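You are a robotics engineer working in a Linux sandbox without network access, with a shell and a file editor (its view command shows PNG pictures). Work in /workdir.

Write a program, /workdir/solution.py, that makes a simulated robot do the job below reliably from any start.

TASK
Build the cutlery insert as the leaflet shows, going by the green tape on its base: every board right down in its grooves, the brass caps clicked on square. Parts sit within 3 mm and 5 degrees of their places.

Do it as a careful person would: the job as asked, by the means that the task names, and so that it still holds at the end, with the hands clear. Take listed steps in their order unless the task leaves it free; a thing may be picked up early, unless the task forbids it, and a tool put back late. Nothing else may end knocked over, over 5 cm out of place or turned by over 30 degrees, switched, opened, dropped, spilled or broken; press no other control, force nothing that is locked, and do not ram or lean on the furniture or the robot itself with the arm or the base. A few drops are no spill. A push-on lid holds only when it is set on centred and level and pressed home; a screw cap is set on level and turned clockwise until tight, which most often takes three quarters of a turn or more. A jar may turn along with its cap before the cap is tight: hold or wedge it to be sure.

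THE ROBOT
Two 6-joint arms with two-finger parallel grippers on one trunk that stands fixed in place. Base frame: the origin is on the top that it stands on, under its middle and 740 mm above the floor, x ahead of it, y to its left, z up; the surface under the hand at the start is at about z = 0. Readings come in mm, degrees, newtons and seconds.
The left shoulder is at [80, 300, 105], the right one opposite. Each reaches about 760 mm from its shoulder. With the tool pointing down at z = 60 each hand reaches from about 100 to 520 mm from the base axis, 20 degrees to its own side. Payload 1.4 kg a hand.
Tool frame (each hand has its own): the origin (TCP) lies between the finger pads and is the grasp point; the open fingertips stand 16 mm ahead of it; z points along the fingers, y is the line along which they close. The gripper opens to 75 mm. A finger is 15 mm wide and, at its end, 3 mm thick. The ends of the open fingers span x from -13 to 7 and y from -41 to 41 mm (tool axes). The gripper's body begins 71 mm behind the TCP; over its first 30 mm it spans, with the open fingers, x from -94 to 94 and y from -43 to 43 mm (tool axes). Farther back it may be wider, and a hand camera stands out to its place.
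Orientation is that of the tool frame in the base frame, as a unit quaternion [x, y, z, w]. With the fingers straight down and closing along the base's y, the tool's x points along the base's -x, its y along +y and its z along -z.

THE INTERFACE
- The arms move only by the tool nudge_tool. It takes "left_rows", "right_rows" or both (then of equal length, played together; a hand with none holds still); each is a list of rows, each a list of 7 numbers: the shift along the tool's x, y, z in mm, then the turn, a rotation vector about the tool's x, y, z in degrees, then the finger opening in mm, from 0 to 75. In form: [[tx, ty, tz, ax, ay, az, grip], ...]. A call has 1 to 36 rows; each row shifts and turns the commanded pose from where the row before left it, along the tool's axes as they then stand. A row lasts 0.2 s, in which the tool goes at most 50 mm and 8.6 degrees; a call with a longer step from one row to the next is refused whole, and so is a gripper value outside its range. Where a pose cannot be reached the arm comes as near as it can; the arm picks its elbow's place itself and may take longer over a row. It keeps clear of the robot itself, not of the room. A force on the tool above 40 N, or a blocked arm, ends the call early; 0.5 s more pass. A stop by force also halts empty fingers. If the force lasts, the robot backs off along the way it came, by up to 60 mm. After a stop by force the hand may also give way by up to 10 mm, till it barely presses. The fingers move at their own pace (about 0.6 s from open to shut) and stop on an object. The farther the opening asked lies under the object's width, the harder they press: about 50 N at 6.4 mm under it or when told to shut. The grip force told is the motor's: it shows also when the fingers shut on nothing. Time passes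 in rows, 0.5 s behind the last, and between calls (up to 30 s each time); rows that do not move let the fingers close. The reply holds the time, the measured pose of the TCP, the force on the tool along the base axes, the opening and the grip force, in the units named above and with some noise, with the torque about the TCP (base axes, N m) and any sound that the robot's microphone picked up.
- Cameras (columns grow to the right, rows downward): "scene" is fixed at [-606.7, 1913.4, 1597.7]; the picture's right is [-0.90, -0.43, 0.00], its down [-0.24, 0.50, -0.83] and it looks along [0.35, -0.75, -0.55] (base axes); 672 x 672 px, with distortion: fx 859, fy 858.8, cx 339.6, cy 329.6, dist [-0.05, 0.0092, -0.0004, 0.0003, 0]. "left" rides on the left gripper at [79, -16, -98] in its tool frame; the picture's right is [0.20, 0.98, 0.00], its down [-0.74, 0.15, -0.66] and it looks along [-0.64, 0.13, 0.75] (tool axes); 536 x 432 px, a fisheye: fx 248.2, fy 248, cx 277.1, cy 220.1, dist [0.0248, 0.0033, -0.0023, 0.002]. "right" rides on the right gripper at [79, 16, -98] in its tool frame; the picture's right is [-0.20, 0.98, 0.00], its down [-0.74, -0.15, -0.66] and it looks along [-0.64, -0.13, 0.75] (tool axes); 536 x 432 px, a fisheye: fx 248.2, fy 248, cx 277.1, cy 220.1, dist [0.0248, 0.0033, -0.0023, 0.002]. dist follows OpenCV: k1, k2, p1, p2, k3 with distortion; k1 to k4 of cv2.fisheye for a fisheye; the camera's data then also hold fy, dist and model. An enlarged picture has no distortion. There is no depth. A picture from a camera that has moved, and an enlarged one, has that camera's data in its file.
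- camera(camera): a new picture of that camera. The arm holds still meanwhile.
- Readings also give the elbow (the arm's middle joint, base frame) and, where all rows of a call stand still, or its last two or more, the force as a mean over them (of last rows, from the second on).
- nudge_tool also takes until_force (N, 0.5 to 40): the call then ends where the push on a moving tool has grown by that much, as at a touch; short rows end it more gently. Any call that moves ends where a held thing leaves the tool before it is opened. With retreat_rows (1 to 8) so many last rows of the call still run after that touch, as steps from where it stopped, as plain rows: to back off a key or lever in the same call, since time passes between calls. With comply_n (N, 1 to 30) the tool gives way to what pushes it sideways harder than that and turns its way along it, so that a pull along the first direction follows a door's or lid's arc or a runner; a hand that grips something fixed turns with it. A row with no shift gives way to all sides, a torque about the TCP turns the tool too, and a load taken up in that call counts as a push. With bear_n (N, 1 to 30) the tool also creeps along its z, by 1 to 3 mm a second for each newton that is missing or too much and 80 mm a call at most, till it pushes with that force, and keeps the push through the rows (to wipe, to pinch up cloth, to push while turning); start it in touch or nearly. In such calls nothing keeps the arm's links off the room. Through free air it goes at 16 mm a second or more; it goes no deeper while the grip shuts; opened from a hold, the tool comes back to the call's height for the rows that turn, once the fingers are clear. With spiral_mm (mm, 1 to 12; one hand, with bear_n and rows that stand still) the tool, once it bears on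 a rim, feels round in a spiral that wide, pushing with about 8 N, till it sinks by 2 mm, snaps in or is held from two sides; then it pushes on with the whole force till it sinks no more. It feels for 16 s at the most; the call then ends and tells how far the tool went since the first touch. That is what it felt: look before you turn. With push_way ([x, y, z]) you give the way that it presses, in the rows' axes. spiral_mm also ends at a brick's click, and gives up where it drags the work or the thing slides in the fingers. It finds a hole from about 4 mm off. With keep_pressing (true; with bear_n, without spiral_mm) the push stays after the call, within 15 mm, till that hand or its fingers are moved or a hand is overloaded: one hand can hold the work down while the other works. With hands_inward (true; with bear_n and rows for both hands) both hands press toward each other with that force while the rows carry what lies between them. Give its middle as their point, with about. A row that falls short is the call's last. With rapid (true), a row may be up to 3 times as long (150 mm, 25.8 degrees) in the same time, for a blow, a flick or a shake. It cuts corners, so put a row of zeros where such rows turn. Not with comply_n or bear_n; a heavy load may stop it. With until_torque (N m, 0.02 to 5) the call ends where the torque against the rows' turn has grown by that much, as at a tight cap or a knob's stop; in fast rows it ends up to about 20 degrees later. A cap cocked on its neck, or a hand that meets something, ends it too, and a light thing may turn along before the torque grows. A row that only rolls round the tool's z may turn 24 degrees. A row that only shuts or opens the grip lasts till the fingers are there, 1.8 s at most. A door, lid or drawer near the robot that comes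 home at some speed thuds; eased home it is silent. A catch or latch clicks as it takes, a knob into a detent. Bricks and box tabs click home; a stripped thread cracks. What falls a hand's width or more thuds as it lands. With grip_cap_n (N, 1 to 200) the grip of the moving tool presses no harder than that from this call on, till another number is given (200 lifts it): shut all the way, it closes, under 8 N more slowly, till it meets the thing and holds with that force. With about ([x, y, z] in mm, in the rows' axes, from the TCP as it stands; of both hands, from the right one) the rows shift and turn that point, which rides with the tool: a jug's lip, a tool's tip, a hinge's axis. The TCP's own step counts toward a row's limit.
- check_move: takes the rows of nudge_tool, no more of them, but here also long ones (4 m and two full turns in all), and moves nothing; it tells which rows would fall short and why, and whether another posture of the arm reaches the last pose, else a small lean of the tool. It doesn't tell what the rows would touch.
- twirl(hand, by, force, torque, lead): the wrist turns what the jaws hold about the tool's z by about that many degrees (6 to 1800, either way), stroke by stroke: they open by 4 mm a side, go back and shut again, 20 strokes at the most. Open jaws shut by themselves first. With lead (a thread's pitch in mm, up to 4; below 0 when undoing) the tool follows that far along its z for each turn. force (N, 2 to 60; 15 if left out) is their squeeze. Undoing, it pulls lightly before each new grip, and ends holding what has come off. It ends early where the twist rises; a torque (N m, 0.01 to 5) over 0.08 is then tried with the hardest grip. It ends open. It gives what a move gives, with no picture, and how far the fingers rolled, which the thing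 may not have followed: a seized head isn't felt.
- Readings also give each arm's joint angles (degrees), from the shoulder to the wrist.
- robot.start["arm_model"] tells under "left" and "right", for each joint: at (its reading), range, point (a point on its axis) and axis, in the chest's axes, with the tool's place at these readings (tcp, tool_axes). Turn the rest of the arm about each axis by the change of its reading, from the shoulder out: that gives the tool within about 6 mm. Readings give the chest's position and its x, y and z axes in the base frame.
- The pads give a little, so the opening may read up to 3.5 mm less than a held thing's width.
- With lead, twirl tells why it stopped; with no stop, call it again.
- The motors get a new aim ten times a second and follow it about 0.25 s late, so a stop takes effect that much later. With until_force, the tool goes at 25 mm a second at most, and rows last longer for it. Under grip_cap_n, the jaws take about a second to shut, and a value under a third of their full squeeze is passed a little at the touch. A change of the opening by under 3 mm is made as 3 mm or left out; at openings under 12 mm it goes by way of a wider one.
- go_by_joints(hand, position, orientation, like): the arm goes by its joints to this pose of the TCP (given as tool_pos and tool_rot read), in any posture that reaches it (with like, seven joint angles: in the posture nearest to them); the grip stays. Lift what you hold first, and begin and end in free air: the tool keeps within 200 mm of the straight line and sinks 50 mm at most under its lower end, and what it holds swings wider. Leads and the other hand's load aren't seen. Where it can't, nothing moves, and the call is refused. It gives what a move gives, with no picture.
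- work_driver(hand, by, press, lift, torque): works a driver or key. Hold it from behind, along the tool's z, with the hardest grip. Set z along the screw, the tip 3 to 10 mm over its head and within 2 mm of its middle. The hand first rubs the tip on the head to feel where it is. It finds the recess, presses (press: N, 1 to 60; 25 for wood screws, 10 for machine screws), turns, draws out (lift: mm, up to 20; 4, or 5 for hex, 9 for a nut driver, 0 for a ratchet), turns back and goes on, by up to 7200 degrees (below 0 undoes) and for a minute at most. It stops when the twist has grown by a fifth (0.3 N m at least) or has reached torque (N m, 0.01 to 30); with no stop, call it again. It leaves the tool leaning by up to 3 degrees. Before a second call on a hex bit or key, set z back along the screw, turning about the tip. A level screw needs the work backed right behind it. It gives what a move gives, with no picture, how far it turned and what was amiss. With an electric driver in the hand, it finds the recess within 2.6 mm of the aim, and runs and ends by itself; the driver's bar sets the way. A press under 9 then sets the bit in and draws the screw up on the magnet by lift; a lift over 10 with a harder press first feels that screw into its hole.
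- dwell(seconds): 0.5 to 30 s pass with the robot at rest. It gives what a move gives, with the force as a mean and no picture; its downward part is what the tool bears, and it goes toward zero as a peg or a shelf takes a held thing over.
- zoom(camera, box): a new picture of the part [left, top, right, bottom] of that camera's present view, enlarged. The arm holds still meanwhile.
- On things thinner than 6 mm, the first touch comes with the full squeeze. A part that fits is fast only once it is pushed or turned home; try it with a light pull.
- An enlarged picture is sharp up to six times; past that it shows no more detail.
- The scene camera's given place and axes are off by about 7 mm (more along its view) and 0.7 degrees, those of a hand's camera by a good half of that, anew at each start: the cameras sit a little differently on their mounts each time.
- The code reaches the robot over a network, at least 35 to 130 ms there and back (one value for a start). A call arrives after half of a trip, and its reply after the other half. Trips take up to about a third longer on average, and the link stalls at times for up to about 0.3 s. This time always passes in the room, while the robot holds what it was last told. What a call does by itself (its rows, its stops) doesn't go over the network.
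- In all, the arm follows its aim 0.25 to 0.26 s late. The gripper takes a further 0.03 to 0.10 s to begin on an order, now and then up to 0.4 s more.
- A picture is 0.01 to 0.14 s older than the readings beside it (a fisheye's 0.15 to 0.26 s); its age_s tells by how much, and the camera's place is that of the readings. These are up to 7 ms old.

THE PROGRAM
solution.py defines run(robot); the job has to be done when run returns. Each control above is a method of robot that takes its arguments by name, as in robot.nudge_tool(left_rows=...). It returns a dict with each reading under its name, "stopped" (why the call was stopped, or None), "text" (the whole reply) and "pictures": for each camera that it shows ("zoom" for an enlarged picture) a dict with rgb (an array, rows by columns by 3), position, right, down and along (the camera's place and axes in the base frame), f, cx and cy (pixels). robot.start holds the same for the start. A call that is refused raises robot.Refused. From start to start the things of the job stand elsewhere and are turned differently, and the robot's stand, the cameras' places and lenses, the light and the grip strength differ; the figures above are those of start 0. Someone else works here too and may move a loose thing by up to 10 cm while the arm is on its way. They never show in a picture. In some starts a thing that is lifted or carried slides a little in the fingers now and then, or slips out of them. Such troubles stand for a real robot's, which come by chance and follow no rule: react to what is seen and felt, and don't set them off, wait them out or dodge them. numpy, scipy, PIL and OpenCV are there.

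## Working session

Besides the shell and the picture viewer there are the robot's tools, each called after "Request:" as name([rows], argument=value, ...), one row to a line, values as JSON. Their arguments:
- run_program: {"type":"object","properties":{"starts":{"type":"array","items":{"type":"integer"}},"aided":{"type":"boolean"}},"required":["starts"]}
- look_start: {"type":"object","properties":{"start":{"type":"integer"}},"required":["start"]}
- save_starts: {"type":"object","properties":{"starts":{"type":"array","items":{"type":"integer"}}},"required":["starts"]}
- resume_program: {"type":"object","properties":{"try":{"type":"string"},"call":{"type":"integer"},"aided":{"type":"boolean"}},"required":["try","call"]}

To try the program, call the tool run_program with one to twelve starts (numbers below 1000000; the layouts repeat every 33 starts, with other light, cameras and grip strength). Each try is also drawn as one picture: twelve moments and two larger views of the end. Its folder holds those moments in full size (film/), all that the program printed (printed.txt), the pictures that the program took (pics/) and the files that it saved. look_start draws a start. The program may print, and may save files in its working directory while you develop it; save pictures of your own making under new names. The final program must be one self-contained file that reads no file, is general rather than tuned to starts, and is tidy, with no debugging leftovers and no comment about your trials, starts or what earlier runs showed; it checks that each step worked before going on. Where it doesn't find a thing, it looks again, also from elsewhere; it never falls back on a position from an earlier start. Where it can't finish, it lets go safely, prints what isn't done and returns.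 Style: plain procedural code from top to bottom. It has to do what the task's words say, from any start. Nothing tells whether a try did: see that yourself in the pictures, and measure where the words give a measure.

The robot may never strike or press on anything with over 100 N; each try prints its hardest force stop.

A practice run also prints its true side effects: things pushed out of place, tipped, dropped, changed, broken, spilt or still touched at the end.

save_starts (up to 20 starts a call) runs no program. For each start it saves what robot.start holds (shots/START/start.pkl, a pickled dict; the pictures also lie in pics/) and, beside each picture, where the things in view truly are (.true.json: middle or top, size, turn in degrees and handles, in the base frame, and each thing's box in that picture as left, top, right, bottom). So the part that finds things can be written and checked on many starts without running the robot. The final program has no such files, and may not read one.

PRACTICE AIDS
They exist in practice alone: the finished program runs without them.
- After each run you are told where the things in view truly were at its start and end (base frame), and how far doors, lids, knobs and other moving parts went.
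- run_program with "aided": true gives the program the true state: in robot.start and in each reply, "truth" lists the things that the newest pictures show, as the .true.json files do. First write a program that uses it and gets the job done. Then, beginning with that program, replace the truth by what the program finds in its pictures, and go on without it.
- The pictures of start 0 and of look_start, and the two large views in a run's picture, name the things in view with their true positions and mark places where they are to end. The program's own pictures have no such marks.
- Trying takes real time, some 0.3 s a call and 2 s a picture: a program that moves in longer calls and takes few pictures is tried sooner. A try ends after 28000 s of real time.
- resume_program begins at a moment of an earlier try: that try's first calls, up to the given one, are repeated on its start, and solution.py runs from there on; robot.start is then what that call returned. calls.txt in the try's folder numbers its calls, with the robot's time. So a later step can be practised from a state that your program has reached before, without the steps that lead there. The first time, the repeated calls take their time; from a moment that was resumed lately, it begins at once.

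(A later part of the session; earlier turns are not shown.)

```bash
cd /workdir && cat src/55_find.py src/56_fallen.py src/58_look.py
```

```text
# ---------------------------------------------------------------- finding things

CELL = 2.0
GRID = np.stack(np.meshgrid(np.arange(-150, 850, CELL), np.arange(-1000, 1000, CELL)), axis=-1)
TAPE_PLACE = (-85, 141, FLOOR)
HUES = {OAK: (0.15, 0.48), WALNUT: (0.48, 1.0), BEECH: (-9, 0.5), BRASS: (-9, 0.3)}
FELT_PROBES = np.array([(x * (122 + out), y * (182 + out), FLOOR, -np.sign(out)) for out in (-20, -7, 7, 20)
                        for x, y in itertools.product(np.linspace(-1, 1, 9), repeat=2) if max(abs(x), abs(y)) == 1])


def tints(view):
    """Log brightness, redness and blueness of a picture. The grey gripper tells the camera's colour cast."""
    logs = np.log(cv2.GaussianBlur(view.rgb.astype(np.float32), (0, 0), 1) + 5)
    if view.hand not in W.tint:
        grey = logs[ndimage.binary_erosion(view.gripper, iterations=8)]
        W.tint[view.hand] = np.median(grey - grey[:, 1:2], axis=0)
    red, green, blue = np.moveaxis(logs - W.tint[view.hand], 2, 0)
    return green, red - green, blue - green


def materials(view):
    """Masks of a picture: the bench's mat, and wood or brass."""
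    light, red, blue = tints(view)
    mat = (np.abs(red + 0.15) < 0.09) & (np.abs(blue + 0.09) < 0.09) & (light > 3.4)
    warm = ((red > 0.02) & (red - blue > 0.15) | (red > -0.1) & (blue < -0.3)) & (light > 3.1) | (light > 5.45)
    return mat & ~warm, warm, light


def felt_match(view, poses):
    """How well the outline of the felt lies on the picture, for each of these poses of the base."""
    _, red, blue = tints(view)
    felt = (blue > 0.02) & (np.abs(red + 0.06) < 0.1)
    pixels = project(view, np.array([apply(T, FELT_PROBES[:, :3]) for T in poses]))
    cells = np.clip(pixels, 0, len(felt) - 1).astype(int)
    return (np.where(felt[cells[..., 1], cells[..., 0]], 1, -1) * FELT_PROBES[:, 3] * in_view(view, pixels)).mean(1)


def base_by_tape(view):
    """The best match and pose of a base whose tape is a green patch of this picture."""
    _, red, blue = tints(view)
    labels, _ = ndimage.label((red < -0.45) & (blue < -0.3) & view.free)
    sizes = np.bincount(labels.ravel())[1:]
    poses = []
    for patch in np.argsort(-sizes)[:4]:
        ray = rays(view, np.argwhere(labels == patch + 1).mean(0)[None, ::-1])[0]
        if sizes[patch] > 25 and ray[2] < -0.2:
            tape = view.pose[:3, 3] + ray * (FLOOR - view.pose[2, 3]) / ray[2]
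            poses += [upright(*tape, yaw) @ inv(shift(*TAPE_PLACE)) for yaw in range(0, 360, 3)]
    matches = felt_match(view, poses) if poses else [0]
    return max(matches), poses[np.argmax(matches)] if poses else None


def from_above(view, layer, z):
    """A layer of a picture laid out on the grid at height z, NaN where it is not seen."""
    lens = np.array([[view.f, 0, view.centre[0]], [0, view.f, view.centre[1]], [0, 0, 1]])
    H = lens @ (inv(view.pose) @ shift(*GRID[0, 0], z))[:3, [0, 1, 3]] * [CELL, CELL, 1]
    laid = cv2.warpPerspective(np.where(view.free, layer, np.nan).astype(np.float32), H, GRID.shape[1::-1],
                               flags=cv2.WARP_INVERSE_MAP | cv2.INTER_NEAREST, borderValue=np.nan)
    depth = H[2, 0] * np.arange(GRID.shape[1]) + H[2, 1] * np.arange(GRID.shape[0])[:, None] + H[2, 2]
    laid[(depth < 40) | (depth > 650)] = np.nan
    return laid


def sight(camera, points):
    """From 0 to 1 for each point: how well a camera at this pose sees it in its wide window, clear of the fingers."""
    local = apply(inv(camera), points)
    x, y = (local[:, :2] / np.maximum(local[:, 2:], 1)).T
    return ((np.abs(x) < 0.95) & (y > -1.15) & (y < -0.1)) * np.minimum(1, (300 / norm(local, axis=1)) ** 2)


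def find_base(views):
    """Finds the base by its tape, and calibrates with all the pictures that show it."""
    match, T = max((base_by_tape(view) for view in views), key=lambda each: each[0])
    if match < 0.4:
        return False
    W.state[:3] = *T[:2, 3], heading(T)
    outline = apply(T, FELT_PROBES[:, :3])
    for view in sorted(views, key=lambda view: -sight(view.pose, outline).mean()):
        if sight(view.pose, outline).mean() > 0.1 and see_base(refresh([view])) is not None:
            W.base_known = True
    return W.base_known


def carve(views):
    """Maps of the bench: where it lies bare, and where the nearest pictures agree on wood or brass, high and low."""
    bare, tall = np.full((2, *GRID.shape[:2]), np.nan, np.float32)
    low = np.zeros(bare.shape)
    layers = []
    for view in views:
        mat, warm, light = materials(view)
        warm = ndimage.maximum_filter(warm, 5)
        veil = np.zeros(warm.shape)
        for _, T in W.leaflet:
            cv2.fillConvexPoly(veil, outline_in(view, apply(T, CUBE * (70, 235, 175) + (50, 0, 154))), np.nan)
        veil[ndimage.maximum_filter(mat, 5) | warm & (light < 4.6)] = 0
        distance = np.hypot(norm(GRID - view.pose[:2, 3], axis=2), view.pose[2, 3]).astype(np.float32)
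        layers.append((ndimage.minimum_filter(mat, 7), warm + veil, distance + from_above(view, veil, 15)))
    limit = 1.25 * np.fmin.reduce([distance for _, _, distance in layers]) + 20
    for view, (mat, warm, distance) in zip(views, layers):
        near = distance < limit
        np.fmax(bare, from_above(view, mat, 0), out=bare, where=near)
        np.fmin(tall, np.fmin(from_above(view, warm, 44), from_above(view, warm, 30)), out=tall, where=near)
        low += near * np.nan_to_num(from_above(view, warm, 9) - 0.6)
    taken = ~ndimage.minimum_filter(bare > 0, 7)
    return SimpleNamespace(bare=bare > 0, tall=ndimage.binary_dilation(tall > 0) & taken, low=(0.6 + 0.4 * (low > 0)) * taken)


def footprint(kind, T, margin):
    """The grid cells under a thing, or within the margin of it."""
    cells = np.zeros(GRID.shape[:2], np.uint8)
    hull = cv2.convexHull(((apply(T, corners(kind))[:, :2] - GRID[0, 0]) / CELL).round().astype(np.int32))
    cv2.fillConvexPoly(cells, hull, 1)
    return cv2.polylines(cells, [hull], True, 1, max(int(2 * margin / CELL), 1)) > 0


def under(points, layer):
    """The cells of a map that lie under these points."""
    columns, rows = np.clip((points[:, :2] - GRID[0, 0]) / CELL, 0, np.subtract(GRID.shape[1::-1], 1)).astype(int).T
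    return layer[rows, columns]


def blocks(layer, length, width, yaws):
    """For each grid cell: how well a free-standing block of this outline explains the layer, and at which yaw."""
    reach = int((np.hypot(length, width) / 2 + 22) / CELL)
    y, x = np.mgrid[-reach:reach + 1, -reach:reach + 1] * CELL
    best, angle = np.zeros((2, *layer.shape), np.float32)
    left, top, wide, high = cv2.boundingRect(np.uint8(layer > 0))
    part = np.s_[max(top - 8, 0):top + high + 8, max(left - 8, 0):left + wide + 8]
    for yaw in yaws:
        along, across = np.abs(np.tensordot(turn(z=-yaw)[:2, :2], [x, y], 1)) - np.reshape([length, width], (2, 1, 1)) / 2
        inside = (along < -2) & (across < 0)
        beside = (along < 0) & (across > 9) & (across < 17)
        beyond = (along > 9) & (along < 19) & (across < 0)
        kernel = inside / inside.sum() - 0.5 * beside / beside.sum() - 0.5 * beyond / beyond.sum()
        score = cv2.filter2D(np.float32(layer[part]), -1, np.float32(kernel), borderType=cv2.BORDER_CONSTANT)
        angle[part][score > best[part]] = yaw
        best[part] = np.maximum(best[part], score)
    return cv2.GaussianBlur(best, (0, 0), 1), angle


def best_block(score, angle, z):
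    cell = np.unravel_index(score.argmax(), score.shape)
    return upright(*GRID[cell], z, angle[cell])


def best_views(views, kind, T):
    points = part_balls(kind, T)[:, :3]
    return sorted(views, key=lambda view: -sight(view.pose, points).mean())[:3]


def find_bench(views):
    """Finds the bench's top, the leaflet that stands on it and the room that is left."""
    W.leaflet = []
    W.bare = carve(views).bare
    labels, _ = ndimage.label(ndimage.binary_opening(W.bare, iterations=4))
    top = np.argwhere((labels > 0) & (np.bincount(labels.ravel()) > 6000)[labels])[:, ::-1]
    W.bench = cv2.fillConvexPoly(np.zeros(W.bare.shape, np.uint8), cv2.convexHull(top.astype(np.int32)), 1) > 0
    W.bare &= W.bench
    covered = W.bench & ~W.bare & ~footprint("base", base_pose(), 25)
    score, angle = blocks(covered, LEAFLET_WIDTH, LEAFLET_DEPTH, range(0, 180, 4))
    lean, fits = turn(y=LEAFLET_LEAN), []
    for _ in range(4):
        T = best_block(score, angle, 0) @ turn(z=90)
        score[norm(GRID - T[:2, 3], axis=2) < 100] = 0
        T = T @ turn(z=180 * (T[:2, 0] @ T[:2, 3] < 0)) @ shift(-LEAFLET_DEPTH / 2)
        fits.append(fit(best_views(views, "leaflet", T @ lean), [("leaflet", T @ lean)], [("base", base_pose())], T,
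                        doubt_of((15, 10, 1, 0.5, 2, 4)), 1.5))
    found = max(fits, key=lambda found: found.share * found.count)
    LOG("leaflet", found, found.pose[:3, 3], heading(found.pose), [round(f.share, 2) for f in fits])
    W.leaflet = [("leaflet", found.pose @ lean)]
    half = LEAFLET_WIDTH / 2 + 4
    W.fixtures = [solid(found.pose @ lean, (-4, -half, 0, 60, half, 312)),
                  solid(found.pose, (60, -half, 0, LEAFLET_DEPTH + 10, half, 100)),
                  solid(shift(GRID[W.bench][:, 0].max()), (0, -2000, 0, 500, 2000, 1500))]
    return found.share > 0.3


def looks_like(views, kind, T):
    """Whether a part there has the right hue: little of brass's warmth is red, and most of walnut's."""
    points = apply(T, np.outer(np.linspace(-0.35, 0.35, 15), (SIZE[kind][0], 0, 0)) - (0, 0, 3))
    samples = []
    for view in views:
        pixels = project(view, points)
        columns, rows = pixels[in_view(view, pixels)].astype(int).T
        samples += np.array(tints(view))[1:, rows, columns].T.tolist()
    red, blue = np.median(samples, axis=0) if samples else (0, 0)
    low, high = HUES[MATERIAL[kind]]
    LOG("hue", red / max(red - blue, 0.05))
    return low < red / max(red - blue, 0.05) < high


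def confirm(part, views):
    """Fits a part that the maps suggest, in each way that it might be turned. Tells whether it is there."""
    T = pose_of(part)
    views = best_views(views, part.kind, T)
    spread = (6, 6, 1, 0.5, 0.5, 8) if part.kind == "cap" else (5 + 3 * (part.kind == "slat"), 5, 2, 0.5, 0.5, 2)
    trials = [[see_part(part, [view], spread, T @ turn(z=yaw)) for view in views] for yaw in UNLIKE[part.kind]]
    fits = max(trials, key=lambda fits: sum(found.quality for found in fits))
    found = max(fits, key=lambda found: found.quality * min(found.count, 80))
    again = [see_part(part, [view], (2, 2, 1, 0.5, 0.5, 1), found.pose).quality for view in views]
    LOG("confirm", part.kind, T[:2, 3], heading(T), found.pose[:3, 3], heading(found.pose), "hue 0", "q", found.quality, np.array(again))
    part.pose = inv(base_pose()) @ upright(*found.pose[:3, 3], heading(found.pose))
    return np.mean(sorted(again)[-2:]) > 0.4 and looks_like(views, part.kind, found.pose)


def missing(kind):
    return sum(len(slots) for each, slots in STEPS if each == kind) - sum(part.kind == kind for part in W.parts)


def find_parts(views):
    """Adds the missing parts that these pictures show."""
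    maps = carve(views)
    room = ndimage.minimum_filter(W.bench, 21) & ~footprint(*W.leaflet[0], 0)
    room &= ~(footprint("base", base_pose(), 20) & ~ndimage.minimum_filter(footprint("base", base_pose(), 0), 25))
    for kind, T in scenery(W.parts):
        room &= ~footprint(kind, T, 10)
    for kind in (kind for kind in SIZE if missing(kind) > 0):
        length, width, height = SIZE[kind]
        if kind == "cap":
            layer = maps.low * (room & ~footprint("base", base_pose(), 0))
            score, angle = blocks(layer, length + 8, width + 8, (0, 30, 60))
        else:
            score, angle = blocks(maps.tall & room, length, width, np.arange(0, 180, 600 / length))
        for _ in range(missing(kind) + 10):
            if not missing(kind) or score.max() < 0.3:
                break
            T = best_block(score, angle, height + 2 * (kind != "cap"))
            LOG("candidate", kind, score.max())
            score[footprint(kind, T, 20)] = 0
            part = new_part(kind, T)
            if confirm(part, views):
                W.parts.append(part)
                room &= ~footprint(kind, pose_of(part), 10)


# ---------------------------------------------------------------- finding a part that lies anyhow

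def clues(view):
    """A picture as evidence of a missing part: 1 for wood or brass that nothing known explains, -1 for neither."""
    warm = materials(view)[1]
    pixels = np.argwhere(np.ones(warm[::4, ::4].shape))[:, ::-1] * 4 + 1.5
    depth, colour, _ = cast(view, pixels, [("base", base_pose())] + W.leaflet + scenery(W.parts))
    ways = rays(view, pixels)
    cleats = footprint("base", base_pose(), 28) & ~footprint("base", base_pose(), 0)
    bench = under(view.pose[:3, 3] - ways * view.pose[2, 3] / np.minimum(ways[:, 2:], -1e-3), W.bench & ~cleats)
    known = np.where(np.isfinite(depth), colour[:, 0] > colour[:, 1] - 0.01, ~bench)
    known = np.kron(ndimage.maximum_filter(known.reshape(warm[::4, ::4].shape), 3), np.ones((4, 4), bool))
    return cv2.GaussianBlur(np.float32(np.where(warm, 1, -1) * (view.free & ~known)), (0, 0), 1.2)


def silhouette_match(views, evidence, kind, middles, turns):
    """For each pose: the evidence that the part would cover in the pictures, per area of its largest face."""
    size = np.array(SIZE[kind], float)
    score = np.zeros(len(middles))
    for axis in range(3):
        counts = np.where(np.arange(3) == axis, 1, np.clip(size ** 0.6, 2, 14).astype(int))
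        grid = np.array(list(itertools.product(*[(np.arange(n) + 0.5) / n - 0.5 for n in counts]))) * size
        points, normals = middles[:, None] + grid @ turns.transpose(0, 2, 1), turns[:, :, axis]
        for view, layer in zip(views, evidence):
            sight_line = view.pose[:3, 3] - middles
            distance = norm(sight_line, axis=1)
            facing = (sight_line * normals).sum(1) / distance
            pixels = project(view, points + (normals * np.sign(facing)[:, None] * size[axis] / 2)[:, None])
            seen = cv2.remap(layer, np.float32(pixels), None, cv2.INTER_LINEAR).mean(1)
            score += seen * np.abs(facing) * size.min() / size[axis] * np.minimum(1, (300 / distance) ** 2)
    return score - 0.1 * np.maximum(np.abs(turns[:, 2]) @ size / 2 - middles[:, 2] - 2, 0)


def likely_poses(views, kind):
    """The poses at which a part's silhouette best covers what is unexplained in these pictures."""
    evidence = [clues(view) for view in views]
    seeds = np.zeros((0, 3))
    for z in (5, 25, 45, 62):
        votes = sum(np.nan_to_num(from_above(view, np.minimum(layer, 3 * layer), z)) for view, layer in zip(views, evidence))
        seeds = np.vstack([seeds, np.insert(GRID[votes > 1.2], 2, z, axis=1)])
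    if not len(seeds):
        return []
    count, size = 9000, np.array(SIZE[kind])
    tilts = W.chance.normal(0, (40, 1500 / max(size[0], 60)), (count, 2)) * W.chance.integers(0, 2, (count, 2))
    tilts[:, 0] += 90 * W.chance.integers(0, 2, count)
    turns = Rotation.from_euler("xyz", np.c_[tilts, W.chance.uniform(0, 180, count)], degrees=True).as_matrix()
    middles = W.chance.choice(seeds, count)
    middles[:, 2] = np.maximum(middles[:, 2], np.abs(turns[:, 2]) @ size / 2)
    best = np.argsort(-silhouette_match(views, evidence, kind, middles, turns))[:40]
    for scale in 0.87 ** np.arange(24):
        steps = W.chance.normal(0, scale, (len(best) * 30, 6)) * (W.chance.random((len(best) * 30, 6)) < 0.5)
        steps[::30] = 0
        turns, middles = turns[best].repeat(30, 0), middles[best].repeat(30, 0)
        middles += np.einsum("nij,nj->ni", turns, steps[:, :3] * (4 + size / 10))
        turns = turns @ Rotation.from_rotvec(steps[:, 3:] * (0.4, 12 / size[0], 12 / size[0])).as_matrix()
        score = silhouette_match(views, evidence, kind, middles, turns)
        best = score.reshape(-1, 30).argmax(1) + 30 * np.arange(len(best))
    poses = []
    for k in best[np.argsort(-score[best])]:
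        T = shift(*middles[k]) @ turn(*Rotation.from_matrix(turns[k]).as_rotvec(degrees=True)) @ shift(z=size[2] / 2)
        if score[k] > 0.25 and all(norm(middles[k] - other[0]) + 40 * (1 - abs(turns[k, :, 1] @ other[1][:3, 1])) > 6 for other in poses):
            LOG("silhouette", kind, score[k], middles[k], turns[k, 2])
            poses.append((middles[k], T))
    return [T for _, T in poses[:5]]


def flips(kind):
    """The ways in which a part can fill the same outline."""
    return [overturned(kind, turn(x=x) @ turn(z=z)) for x in (0, 180) for z in (0, 180)[:1 + ("wall" in kind)]]


def find_fallen(views, kind):
    """Adds a missing part of this kind, however it lies, if these pictures show it."""
    part, fits = new_part(kind, np.eye(4)), []
    for T in likely_poses(views, kind):
        spread = (4, 3, 3, 6, *[min(600 / SIZE[kind][0], 8)] * 2)
        fits += [see_part(part, best_views(views, kind, T), spread, T @ flip) for flip in flips(kind)]
    found = max(fits, key=lambda found: found.quality * found.count ** 0.2, default=None)
    if found and found.quality > 0.3 and looks_like(views, kind, found.pose):
        part.pose = at_rest(kind, inv(base_pose()) @ found.pose)
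        W.parts.append(part)
        return part


def at_rest(kind, T):
    """A measured pose, in the base's frame, laid flat on the bench or the felt where it nearly is so."""
    middle, axis = apply(T, (0, 0, -SIZE[kind][2] / 2)), np.argmax(np.abs(T[2, :3]))
    floor = FLOOR * (np.abs(middle[:2]) < (POST_X, POST_Y)).all()
    heights = np.sort(apply(T, corners(kind))[:, 2])[:4] - floor
    if np.abs(heights).max() > 6 or (axis == 2 and kind != "cap"):
        return T
    level = turn(*np.degrees(np.cross(T[:3, axis], (0, 0, np.sign(T[2, axis])))))
    return shift(*middle[:2], floor + SIZE[kind][axis] / 2) @ level @ shift(*-middle) @ T


def telltale(part, views, T):
    """From -1 to 1: how well those edges show that tell a part's top from its foot."""
    score, total = 0, 3
    for view in views:
        edges = visible_edges(view, [(part.kind, T)], surroundings(part))
        x, y, z = np.abs(apply(inv(T @ shift(z=-SIZE[part.kind][2] / 2)), edges.points)).T
        near = np.maximum(x, y) < 9 if part.kind == "cap" else (x > SIZE[part.kind][0] / 2 - 7) & (z > SIZE[part.kind][2] / 2 - 7)
        if near.any():
            score += (edges.weights * near) @ (2 * edge_evidence(view, edges, edges.pixels[None], 1.5)[0] - 1)
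            total += edges.weights @ near
    return score / total


def inspect(part):
    """Looks at both halves of a fallen part from several places, to tell which way round it lies."""
    kind, T = part.kind, pose_of(part)
    scores = np.zeros(len(flips(kind)))
    for hand in visit(viewpoints(part_balls(kind, T)[:, :3], 3)):
        views = [shoot(hand, window_on(hand, apply(T, np.where(corners(kind) * (side, 0, 0) > 0, 0, corners(kind))), 14))
                 for side in (1, -1)]
        DUMP(views, "inspect%d.pkl" % W.reading["t"])
        fits = [see_part(part, views, (2, 2, 2, 2, 1, 1), T @ flip) for flip in flips(kind)]
        scores += [found.quality * (1 + 0.5 * telltale(part, views, found.pose)) for found in fits]
        LOG("inspect", scores, [round(f.quality, 2) for f in fits], [round(telltale(part, views, f.pose), 2) for f in fits])
    part.pose = part.pose @ flips(kind)[scores.argmax()]


# ---------------------------------------------------------------- looking around

SWEEP = [np.array([swing, 0, 75, 84, 90, roll]) for roll, swings in ((90, range(-90, 80, 32)), (-90, range(54, -110, -32)))
         for swing in swings]
VIEWPOINTS = [np.array([swing, *posture, tilt, roll]) for swing in range(-120, 100, 12) for roll in (-90, -45, 0, 45, 90)
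              for posture in ((-25, 105, 84), (0, 75, 84), (0, 95, 84), (15, 75, 84), (25, 55, 80), (30, 60, 62))
              for tilt in (75, 90, 105)]


def visit(places):
    """Takes the hands to these joint angles in turn, and names the hand at each one that could be reached."""
    for hand, q in places:
        use(hand)
        try:
            path = route(hand, tool_at(hand, q))
        except Trouble:
            continue
        move(hand, [command(hand, q) for q in path], 75)
        yield hand


def viewpoints(points, count, hands=SIDE):
    """Several free places, which differ well, for a look at these points."""
    balls = gripper_balls(75)
    options = []
    for hand in hands:
        solids = obstacles(hand, arms=False)
        for q in VIEWPOINTS:
            T = tool_at(hand, q)
            seen = sight(T @ W.camera[hand], points)
            if seen.mean() > 0.02 and gap(placed(balls, T), solids) > 40 and gap(arm_balls(hand, q)[2:], solids) > 10:
                options.append((hand, q, seen))
    wanted, fresh, chosen = np.ones(len(points)), W.chance.uniform(0.8, 1, len(options)), []
    for _ in range(count if options else 0):
        hand, q, seen = options[np.argmax(fresh * [wanted @ seen for _, _, seen in options])]
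        wanted *= 1 - 0.5 * seen
        fresh *= [min(1, norm((q - other) / (40, 25, 25, 25, 40, 120))) if h == hand else 1 for h, other, _ in options]
        chosen.append((hand, q))
    return sorted(chosen, key=lambda each: (each[0], each[1][0]))


def survey(places):
    return [shoot(hand, WIDE) for hand in visit(places)]


def patch(middle, radius):
    """Points on the bench around a place."""
    points = GRID[::15, ::15][W.bench[::15, ::15] & (norm(GRID[::15, ::15] - middle[:2], axis=2) < radius)]
    return np.c_[points, np.full(len(points), 20)]


def refresh(views):
    for view in views:
        view.pose = true_camera(view.hand, view.joints, view.given)
    return views


def explore():
    """Finds the base, the bench and the parts, and calibrates both hands."""
    for hand in SIDE:
        travel(hand, rest_pose(hand))
        anchor(hand, rest_pose(hand))
    views = survey(itertools.product(SIDE, SWEEP))
    if not find_base(views):
        views = survey(itertools.product(SIDE, np.add(SWEEP, (16, -12, 15, 0, 0, 0))))
        if not find_base(views):
            raise Trouble("the base is not to be seen")
    find_bench(refresh(views))
    for hand in SIDE:
        for _ in range(2):
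            for view in survey(viewpoints(apply(base_pose(), FELT_PROBES[:, :3]), 3, [hand])):
                see_base(refresh([view]))
                views.append(view)
        calibrate_fingers(hand)
    use("left")
    overview(base_pose())
    find_bench(refresh(views))
    DUMP(views)
    find_parts(views)


def search(kinds):
    """Looks for missing parts: first where one was last seen, then wherever the bench is not known to be bare."""
    everywhere = patch((0, 0), 2000)
    places = [(everywhere[~under(everywhere, W.bare)], 8), (everywhere, 14), (everywhere, 20)]
    if W.lost_at is not None:
        places = [(patch(W.lost_at, 170), 5), (patch(W.lost_at, 350), 8)] + places[1:]
    for points, count in places:
        if any(missing(kind) for kind in kinds):
            LOG("search", kinds, W.lost_at, count)
            views = survey(viewpoints(points, count))
            DUMP(views, "search%d.pkl" % W.reading["t"])
            if W.lost_at is None:
                find_parts(views)
            for kind in kinds:
                while missing(kind) and (part := find_fallen(views, kind)):
                    inspect(part)
                    LOG("fallen", kind, apply(pose_of(part), (0, 0, -SIZE[kind][2] / 2)), pose_of(part)[2, :3], heading(pose_of(part)))
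    W.lost_at = None
```

```bash
cd /workdir && cat src/60_handle.py
```

```text
# ---------------------------------------------------------------- seeing parts from close by

def surroundings(part):
    return [("base", base_pose())] + W.leaflet + scenery(other for other in W.parts if other is not part)


def fit_part(part, views, T, doubt):
    """Fits a part that is near T; a board first across and then along itself."""
    others = surroundings(part)
    found = fit(views, [(part.kind, T)], others, T, doubt, 2.5)
    along = found.share
    if part.kind != "cap":
        T, along = slide(views, part.kind, found.pose, others, 2 + 3 * np.sqrt(doubt[0, 0]))
        found = fit(views, [(part.kind, T)], others, T, doubt, 0.5)
    found.along, found.quality = along, found.share * (0.3 + 0.7 * along) * min(1, found.count / 15)
    return found


def see_part(part, views, spread, T):
    """Fits a part that rests near T. The spread is that of its shifts and turns, in its own frame."""
    found = fit_part(part, views, T, doubt_of(spread) + carried_doubt(ARM_NOISE, views[0].pose, T))
    LOG("part", part.kind, found, found.along, untwist(inv(T) @ found.pose), views=views, scene=[(part.kind, found.pose)], others=surroundings(part))
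    return found


def part_window(hand, part):
    """The window on that stretch of a part which lies between the fingers and the camera."""
    T = pose_of(part)
    low, high = BOUNDS[part.kind].reshape(2, 3)
    ends = np.clip(apply(inv(T) @ tool(hand), [(-25, 0, 20), (105, 0, 0)])[:, 0], low[0], high[0])
    return window_on(hand, apply(T, list(itertools.product(ends, (low[1], high[1]), (0, low[2])))), 14)


def locate(hand, part, spread, variants):
    """Finds a part near its known pose, or one of these variants of it. Gives how far it was off, or None."""
    T = pose_of(part)
    views = [shoot(hand, WIDE), shoot(hand, part_window(hand, part))]
    DUMP(views, "lookat%d.pkl" % W.reading["t"])
    fits = [see_part(part, views, spread, T @ variant) for variant in variants]
    found = fits[np.argmax([found.quality + 0.1 * (found is fits[0]) for found in fits])]
    twins = [other for other in W.parts if other.kind == part.kind and other is not part
             and norm((pose_of(other) - found.pose)[:3, 3]) < 15]
    if found.quality < 0.28 or twins:
        return None
    pose = min((found.pose @ turn(z=yaw) for yaw in ALIKE[part.kind]), key=lambda pose: norm(untwist(inv(T) @ pose)[3:]))
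    part.pose = inv(frame_of(part)) @ pose
    return untwist(inv(T) @ pose)


def slips(hand, view):
    """The likeliest poses of the held part, if it has slid or turned between the pads."""
    part, pads = W.held[hand], tool(hand) @ shift(z=8)
    T = pose_of(part)
    edges = visible_edges(view, [(part.kind, T)], surroundings(part))
    if len(edges.points) < 4:
        return []
    trials = np.array(list(itertools.product(np.arange(-12, 12.1, 1.2), np.arange(-6, 16, 1.5), np.arange(-18, 18.1, 1.5))))
    x, z, angle = trials.T[:, :, None]
    local, angle = apply(inv(pads), edges.points), np.radians(angle)
    moved = np.stack([local[:, 0] * np.cos(angle) + local[:, 2] * np.sin(angle) + x, local[:, 1] + 0 * x,
                      local[:, 2] * np.cos(angle) - local[:, 0] * np.sin(angle) + z], axis=-1)
    across = np.abs(edges.steps @ T[:3, 0]) < 0.1
    score = edge_evidence(view, edges, project(view, apply(pads, moved)), 3) @ (edges.weights * (1 + across))
    poses = []
    for _ in range(3):
        x, z, angle = best = trials[score.argmax()]
        poses.append(pads @ shift(x, 0, z) @ turn(y=angle) @ inv(pads) @ T)
        score[norm((trials - best) / (3, 5, 6), axis=1) < 1] = -np.inf
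    return poses


def see_held(hand, views):
    """Measures how the part sits in the fingers; the first view is the one made for that."""
    check_grip(hand)
    part = W.held[hand]
    T = pose_of(part)
    doubt = carried_doubt((1.5, 0.6, 2.5, 0.5, 2, 0.4), tool(hand), T)
    fits = [fit_part(part, views, T, doubt)]
    if fits[0].quality < 0.6:
        fits += [fit_part(part, views, start, doubt) for start in slips(hand, views[0])]
    found = fits[np.argmax([found.quality + 0.12 * (found is fits[0]) for found in fits])]
    LOG("held", part.kind, found, found.along, untwist(inv(T) @ found.pose), [round(f.quality, 2) for f in fits], views=views, scene=[(part.kind, found.pose)], others=surroundings(part))
    if found.quality > 0.25:
        part.pose = inv(tool(hand)) @ found.pose


def look_over(hand, part):
    """Pictures of a part over the base, from this hand and from the scene camera; notes where the base appears."""
    views = [shoot(hand, part_window(hand, part)), shoot(hand, WIDE)]
    base = see_base(views)
    W.seen = W.seen if base is None else base
    views += overview(W.seen)
    DUMP(views, "look%d.pkl" % W.reading["t"])
    return views


# ---------------------------------------------------------------- picking up and putting down

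PLAY = 20       # by which the fingers open beyond a part's width
OPEN_GRIPPER = {width: gripper_balls(width + PLAY) for size in SIZE.values() for width in size[1:]}
STIFFNESS = np.array([80, 80, 80, 9, 9, 9])     # of the joints, in N m per radian
GROOVE_DEPTH, PEG_HEIGHT = 50, 8


def lose(part, why):
    """Strikes a part from those that are known, so that it is searched for."""
    W.lost_at = pose_of(part)[:3, 3]
    W.parts = [other for other in W.parts if other is not part]
    W.held = {hand: None if held is part else held for hand, held in W.held.items()}
    return why


def width_of(kind, grip):
    """The width of a part between the fingers of this grip, which is the tool's pose in the part's frame."""
    return SIZE[kind][np.argmax(np.abs(grip[:3, 1]))]


def way_out(grip):
    """The axis of a part along which this grip comes and goes."""
    axis = np.argmax(np.abs(grip[:3, 2]) + (0, 0, 0.1))
    return -np.sign(grip[axis, 2]) * np.eye(3)[axis]


def grips_width(hand, kind, grip):
    return abs(W.reading[hand + "_opening"] - width_of(kind, grip) + 0.7) < 3.2


def check_grip(hand):
    part = W.held[hand]
    if not grips_width(hand, part.kind, inv(part.pose)):
        raise Trouble(lose(part, "a %s is not in the fingers" % part.kind))


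def pressing(hand, T, force):
    """The commanded pose at which the hand, held up at T, pushes straight down with this force."""
    q = joints_for(hand, T)
    levers = np.array([tool_at(hand, q + step)[2, 3] - tool_at(hand, q)[2, 3] for step in np.eye(6)]) / np.radians(1000)
    return command(hand, q - np.degrees(force * levers / STIFFNESS))


def rise(hand, by, opening=None):
    move(hand, straight(hand, shift(z=by) @ tool(hand), 10), opening)


def take_hold(hand, part, grip, lean=0):
    """Shuts the fingers on a part that rests somewhere or that the other hand holds."""
    kind, out, reach = part.kind, way_out(grip), leaning(grip, lean)
    opening, offered = width_of(kind, grip) + PLAY, W.held[other_hand(hand)] is part
    standing = pose_of(part)[2, 2] > 0.97 and not offered
    travel(hand, pose_of(part) @ shift(*70 * out) @ reach, opening, exact=True)
    if standing:
        change = locate(hand, part, (7, 7, 2, 1, 1, 8 if kind == "cap" else 3), VARIANTS[kind])
    else:
        change = locate(hand, part, (4, 4, 4, 3, 2, 2), [np.eye(4)])
    if change is None and not offered:
        raise Trouble(lose(part, "a %s is not where it was" % kind))
    if standing and (norm(change[:3]) > 25 or norm(change[3:]) > 12):
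        raise Trouble("a %s stands otherwise than was planned for" % kind)
    part.tries += 1
    for _ in range(2):
        settle(hand, pose_of(part) @ shift(*32 * out) @ reach)
        change = locate(hand, part, (2, 2, 1.5, 0.5, 0.5, 1), [np.eye(4)])
        if change is None and not offered:
            raise Trouble("a %s is no longer to be seen below the fingers" % kind)
        if change is None or norm(change[:3]) < 4:
            break
    thin = np.abs(out) @ SIZE[kind] < 20
    T = pose_of(part) @ shift(*-3.5 * out * (thin and out[2] == 0)) @ reach
    move(hand, straight(hand, T, 5))
    status(hand, "down", T)
    away = untwist(inv(pose_of(part)) @ tool(hand) @ inv(reach))
    if away[:3] @ out > (4 if thin else 9):
        raise Trouble("the fingers did not get down beside a %s" % kind)
    move(hand, [], 0)
    status(hand, "shut", T)
    if not grips_width(hand, kind, grip):
        move(hand, [], opening)
        raise Trouble("the fingers did not shut on a %s" % kind)
    closing = grip[:3, 1]
    away[:3] -= closing * (away[:3] @ closing)
    away[3:] = closing * (away[3:] @ closing)
    part.pose, part.parked = inv(twist(away) @ grip), False
    W.held = {hand: part, other_hand(hand): None}


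def pick(hand, part, grip, lean):
    use(hand)
    take_hold(hand, part, grip, lean)
    rise(hand, max(SIZE[part.kind][2], 30) + 25)
    see_held(hand, [shoot(hand, part_window(hand, part))])


def feet(part, place):
    """How far the lower corners of a part are from where they belong, along the axes of that place of the base."""
    points = corners(part.kind)[::2]
    return apply(inv(W.seen @ place) @ pose_of(part), points) - points


def holding_at(hand, place, height=0.0):
    """The pose of the hand that has its part at this height over a place of the base."""
    return W.seen @ place @ shift(z=height) @ inv(W.held[hand].pose)


def measure(hand, place):
    """Looks how far the lower corners of the held part are from where they belong."""
    see_held(hand, look_over(hand, W.held[hand]))
    LOG("feet", feet(W.held[hand], place)[[0, 3]].ravel(), "pose", untwist(inv(W.seen @ place) @ pose_of(W.held[hand])), "true", TRUE(W.held[hand]))
    return feet(W.held[hand], place)


def line_up(hand, place, height, tolerance):
    """Brings the held part to this height over its place, as the cameras see both."""
    for count in range(5):
        off = np.abs(measure(hand, place) - (0, 0, height)).max(0)
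        if max(off[:2]) < tolerance + 0.3 * count and off[2] < 3:
            break
        if leeway(hand, holding_at(hand, place)) < -2:
            raise Trouble("a %s has turned too far in the fingers" % W.held[hand].kind)
        settle(hand, holding_at(hand, place, height))


def feel_in(hand, place, entry, sway):
    """Lowers the held part to the mouth of its grooves, sways it there and lowers it on. Tells whether it went in."""
    kind = W.held[hand].kind
    yaw = np.degrees(2 * sway / max(SIZE[kind][0], 150))
    steps = [(0, 0, 3, 0), (0, 0, 0, 0), (0, 0, -3, 0)]
    steps += [(x * sway, y * sway, -5, a * yaw) for x, y, a in
              ((0, 1, 0), (0, -1, 0), (1, 0, 1), (-1, 0, -1), (-0.7, 0.7, 0.7), (0.7, -0.7, -0.7), (0, 0, 0))]
    steps += [(0, 0, -8, 0), (0, 0, -11, 0)]
    move(hand, through(hand, [holding_at(hand, place @ upright(*step), entry) for step in steps]))
    status(hand, "felt", holding_at(hand, place, entry - 11))
    return measure(hand, place)[:, 2].max() < entry - (3 if kind == "cap" else 5.5)


def push_home(hand, place):
    """Takes a board down its grooves, level, with more force if it sticks. Tells whether it is right down."""
    heights = feet(W.held[hand], place)[:, 2]
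    for height, force in ((22, 0), (0, 4), (0, 10), (0, 18))[W.held[hand].kind == "slat":]:
        level, T = holding_at(hand, place, heights.mean()), holding_at(hand, place, height)
        move(hand, through(hand, [level] + line(level, T, 5)) + [pressing(hand, T, force)] * (force > 0))
        status(hand, "home", T)
        heights = measure(hand, place)[:, 2]
        if heights.max() < 2.5 or heights.max() > height + 14:
            break
    move(hand, [aim_for(hand, tool(hand))])
    return heights.max() < 6


def click(hand, place):
    """Presses a cap ever harder until it is heard to snap on."""
    T = holding_at(hand, place)
    for force in range(8, 48, 4):
        move(hand, [pressing(hand, T, force - 2), pressing(hand, T, force)])
        status(hand, "press %d" % force, T)
        if "snap" in W.heard or norm(W.reading[hand + "_contact_force"]) > 32 or norm((tool(hand) - T)[:3, 3]) > 12:
            break
    move(hand, [pressing(hand, T, force / 2), aim_for(hand, T)])
    return "snap" in W.heard


def let_go(hand, place):
    """Opens the fingers on a part that stands at this place of the base, and rises clear of it."""
    part = W.held[hand]
    move(hand, [], SIZE[part.kind][1] + PLAY)
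    part.pose, W.held[hand] = place, None
    rise(hand, 60)


def insert(hand, place):
    """Puts the held part into the grooves or onto the peg at this place of the base, and checks that it sits."""
    part, W.seen, W.heard = W.held[hand], base_pose(), ""
    entry = PEG_HEIGHT if part.kind == "cap" else GROOVE_DEPTH
    travel(hand, holding_at(hand, place, max(entry, 30) + 22), exact=True)
    for sway in (1.5, 2.5, 3.5):
        line_up(hand, place, entry + 7, 1)
        if feel_in(hand, place, entry, sway) and (click if part.kind == "cap" else push_home)(hand, place):
            break
        LOG("RETRY")
        rise(hand, entry + 12 - feet(part, place)[:, 2].min())
    else:
        raise Trouble("a %s does not go into its place" % part.kind)
    let_go(hand, place)
    found = see_part(part, look_over(hand, part), (1, 1, 2, 0.5, 1, 0.5), W.seen @ place)
    off = np.abs(apply(inv(W.seen @ place) @ found.pose, corners(part.kind)) - corners(part.kind)).max(0)
    LOG("check", off, found.quality, "true", TRUE(part))
    if found.quality > 0.45 and off[2] > 5 and part.kind != "cap":
        part.pose = inv(W.seen) @ found.pose
        raise Trouble("a %s is not right down" % part.kind)


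def stand(hand, place):
    """Leaves the held part standing at this place, on the felt or the bench."""
    W.seen = base_pose()
    travel(hand, holding_at(hand, place, 70), exact=True)
    line_up(hand, place, 16, 3)
    T = holding_at(hand, place, -1)
    move(hand, straight(hand, T, 4))
    for force in (1.5, 3):
        move(hand, [pressing(hand, shift(z=-1) @ T, force)])
    status(hand, "stand", T)
    move(hand, [aim_for(hand, shift(z=-1) @ tool(hand))])
    let_go(hand, place)


def leave_at(hand, place):
    """Leaves the held part at a resting place; a slat, which cannot stand alone, rests in spare grooves."""
    part = W.held[hand]
    (insert if part.kind == "slat" else stand)(hand, place)
    part.parked = True
```

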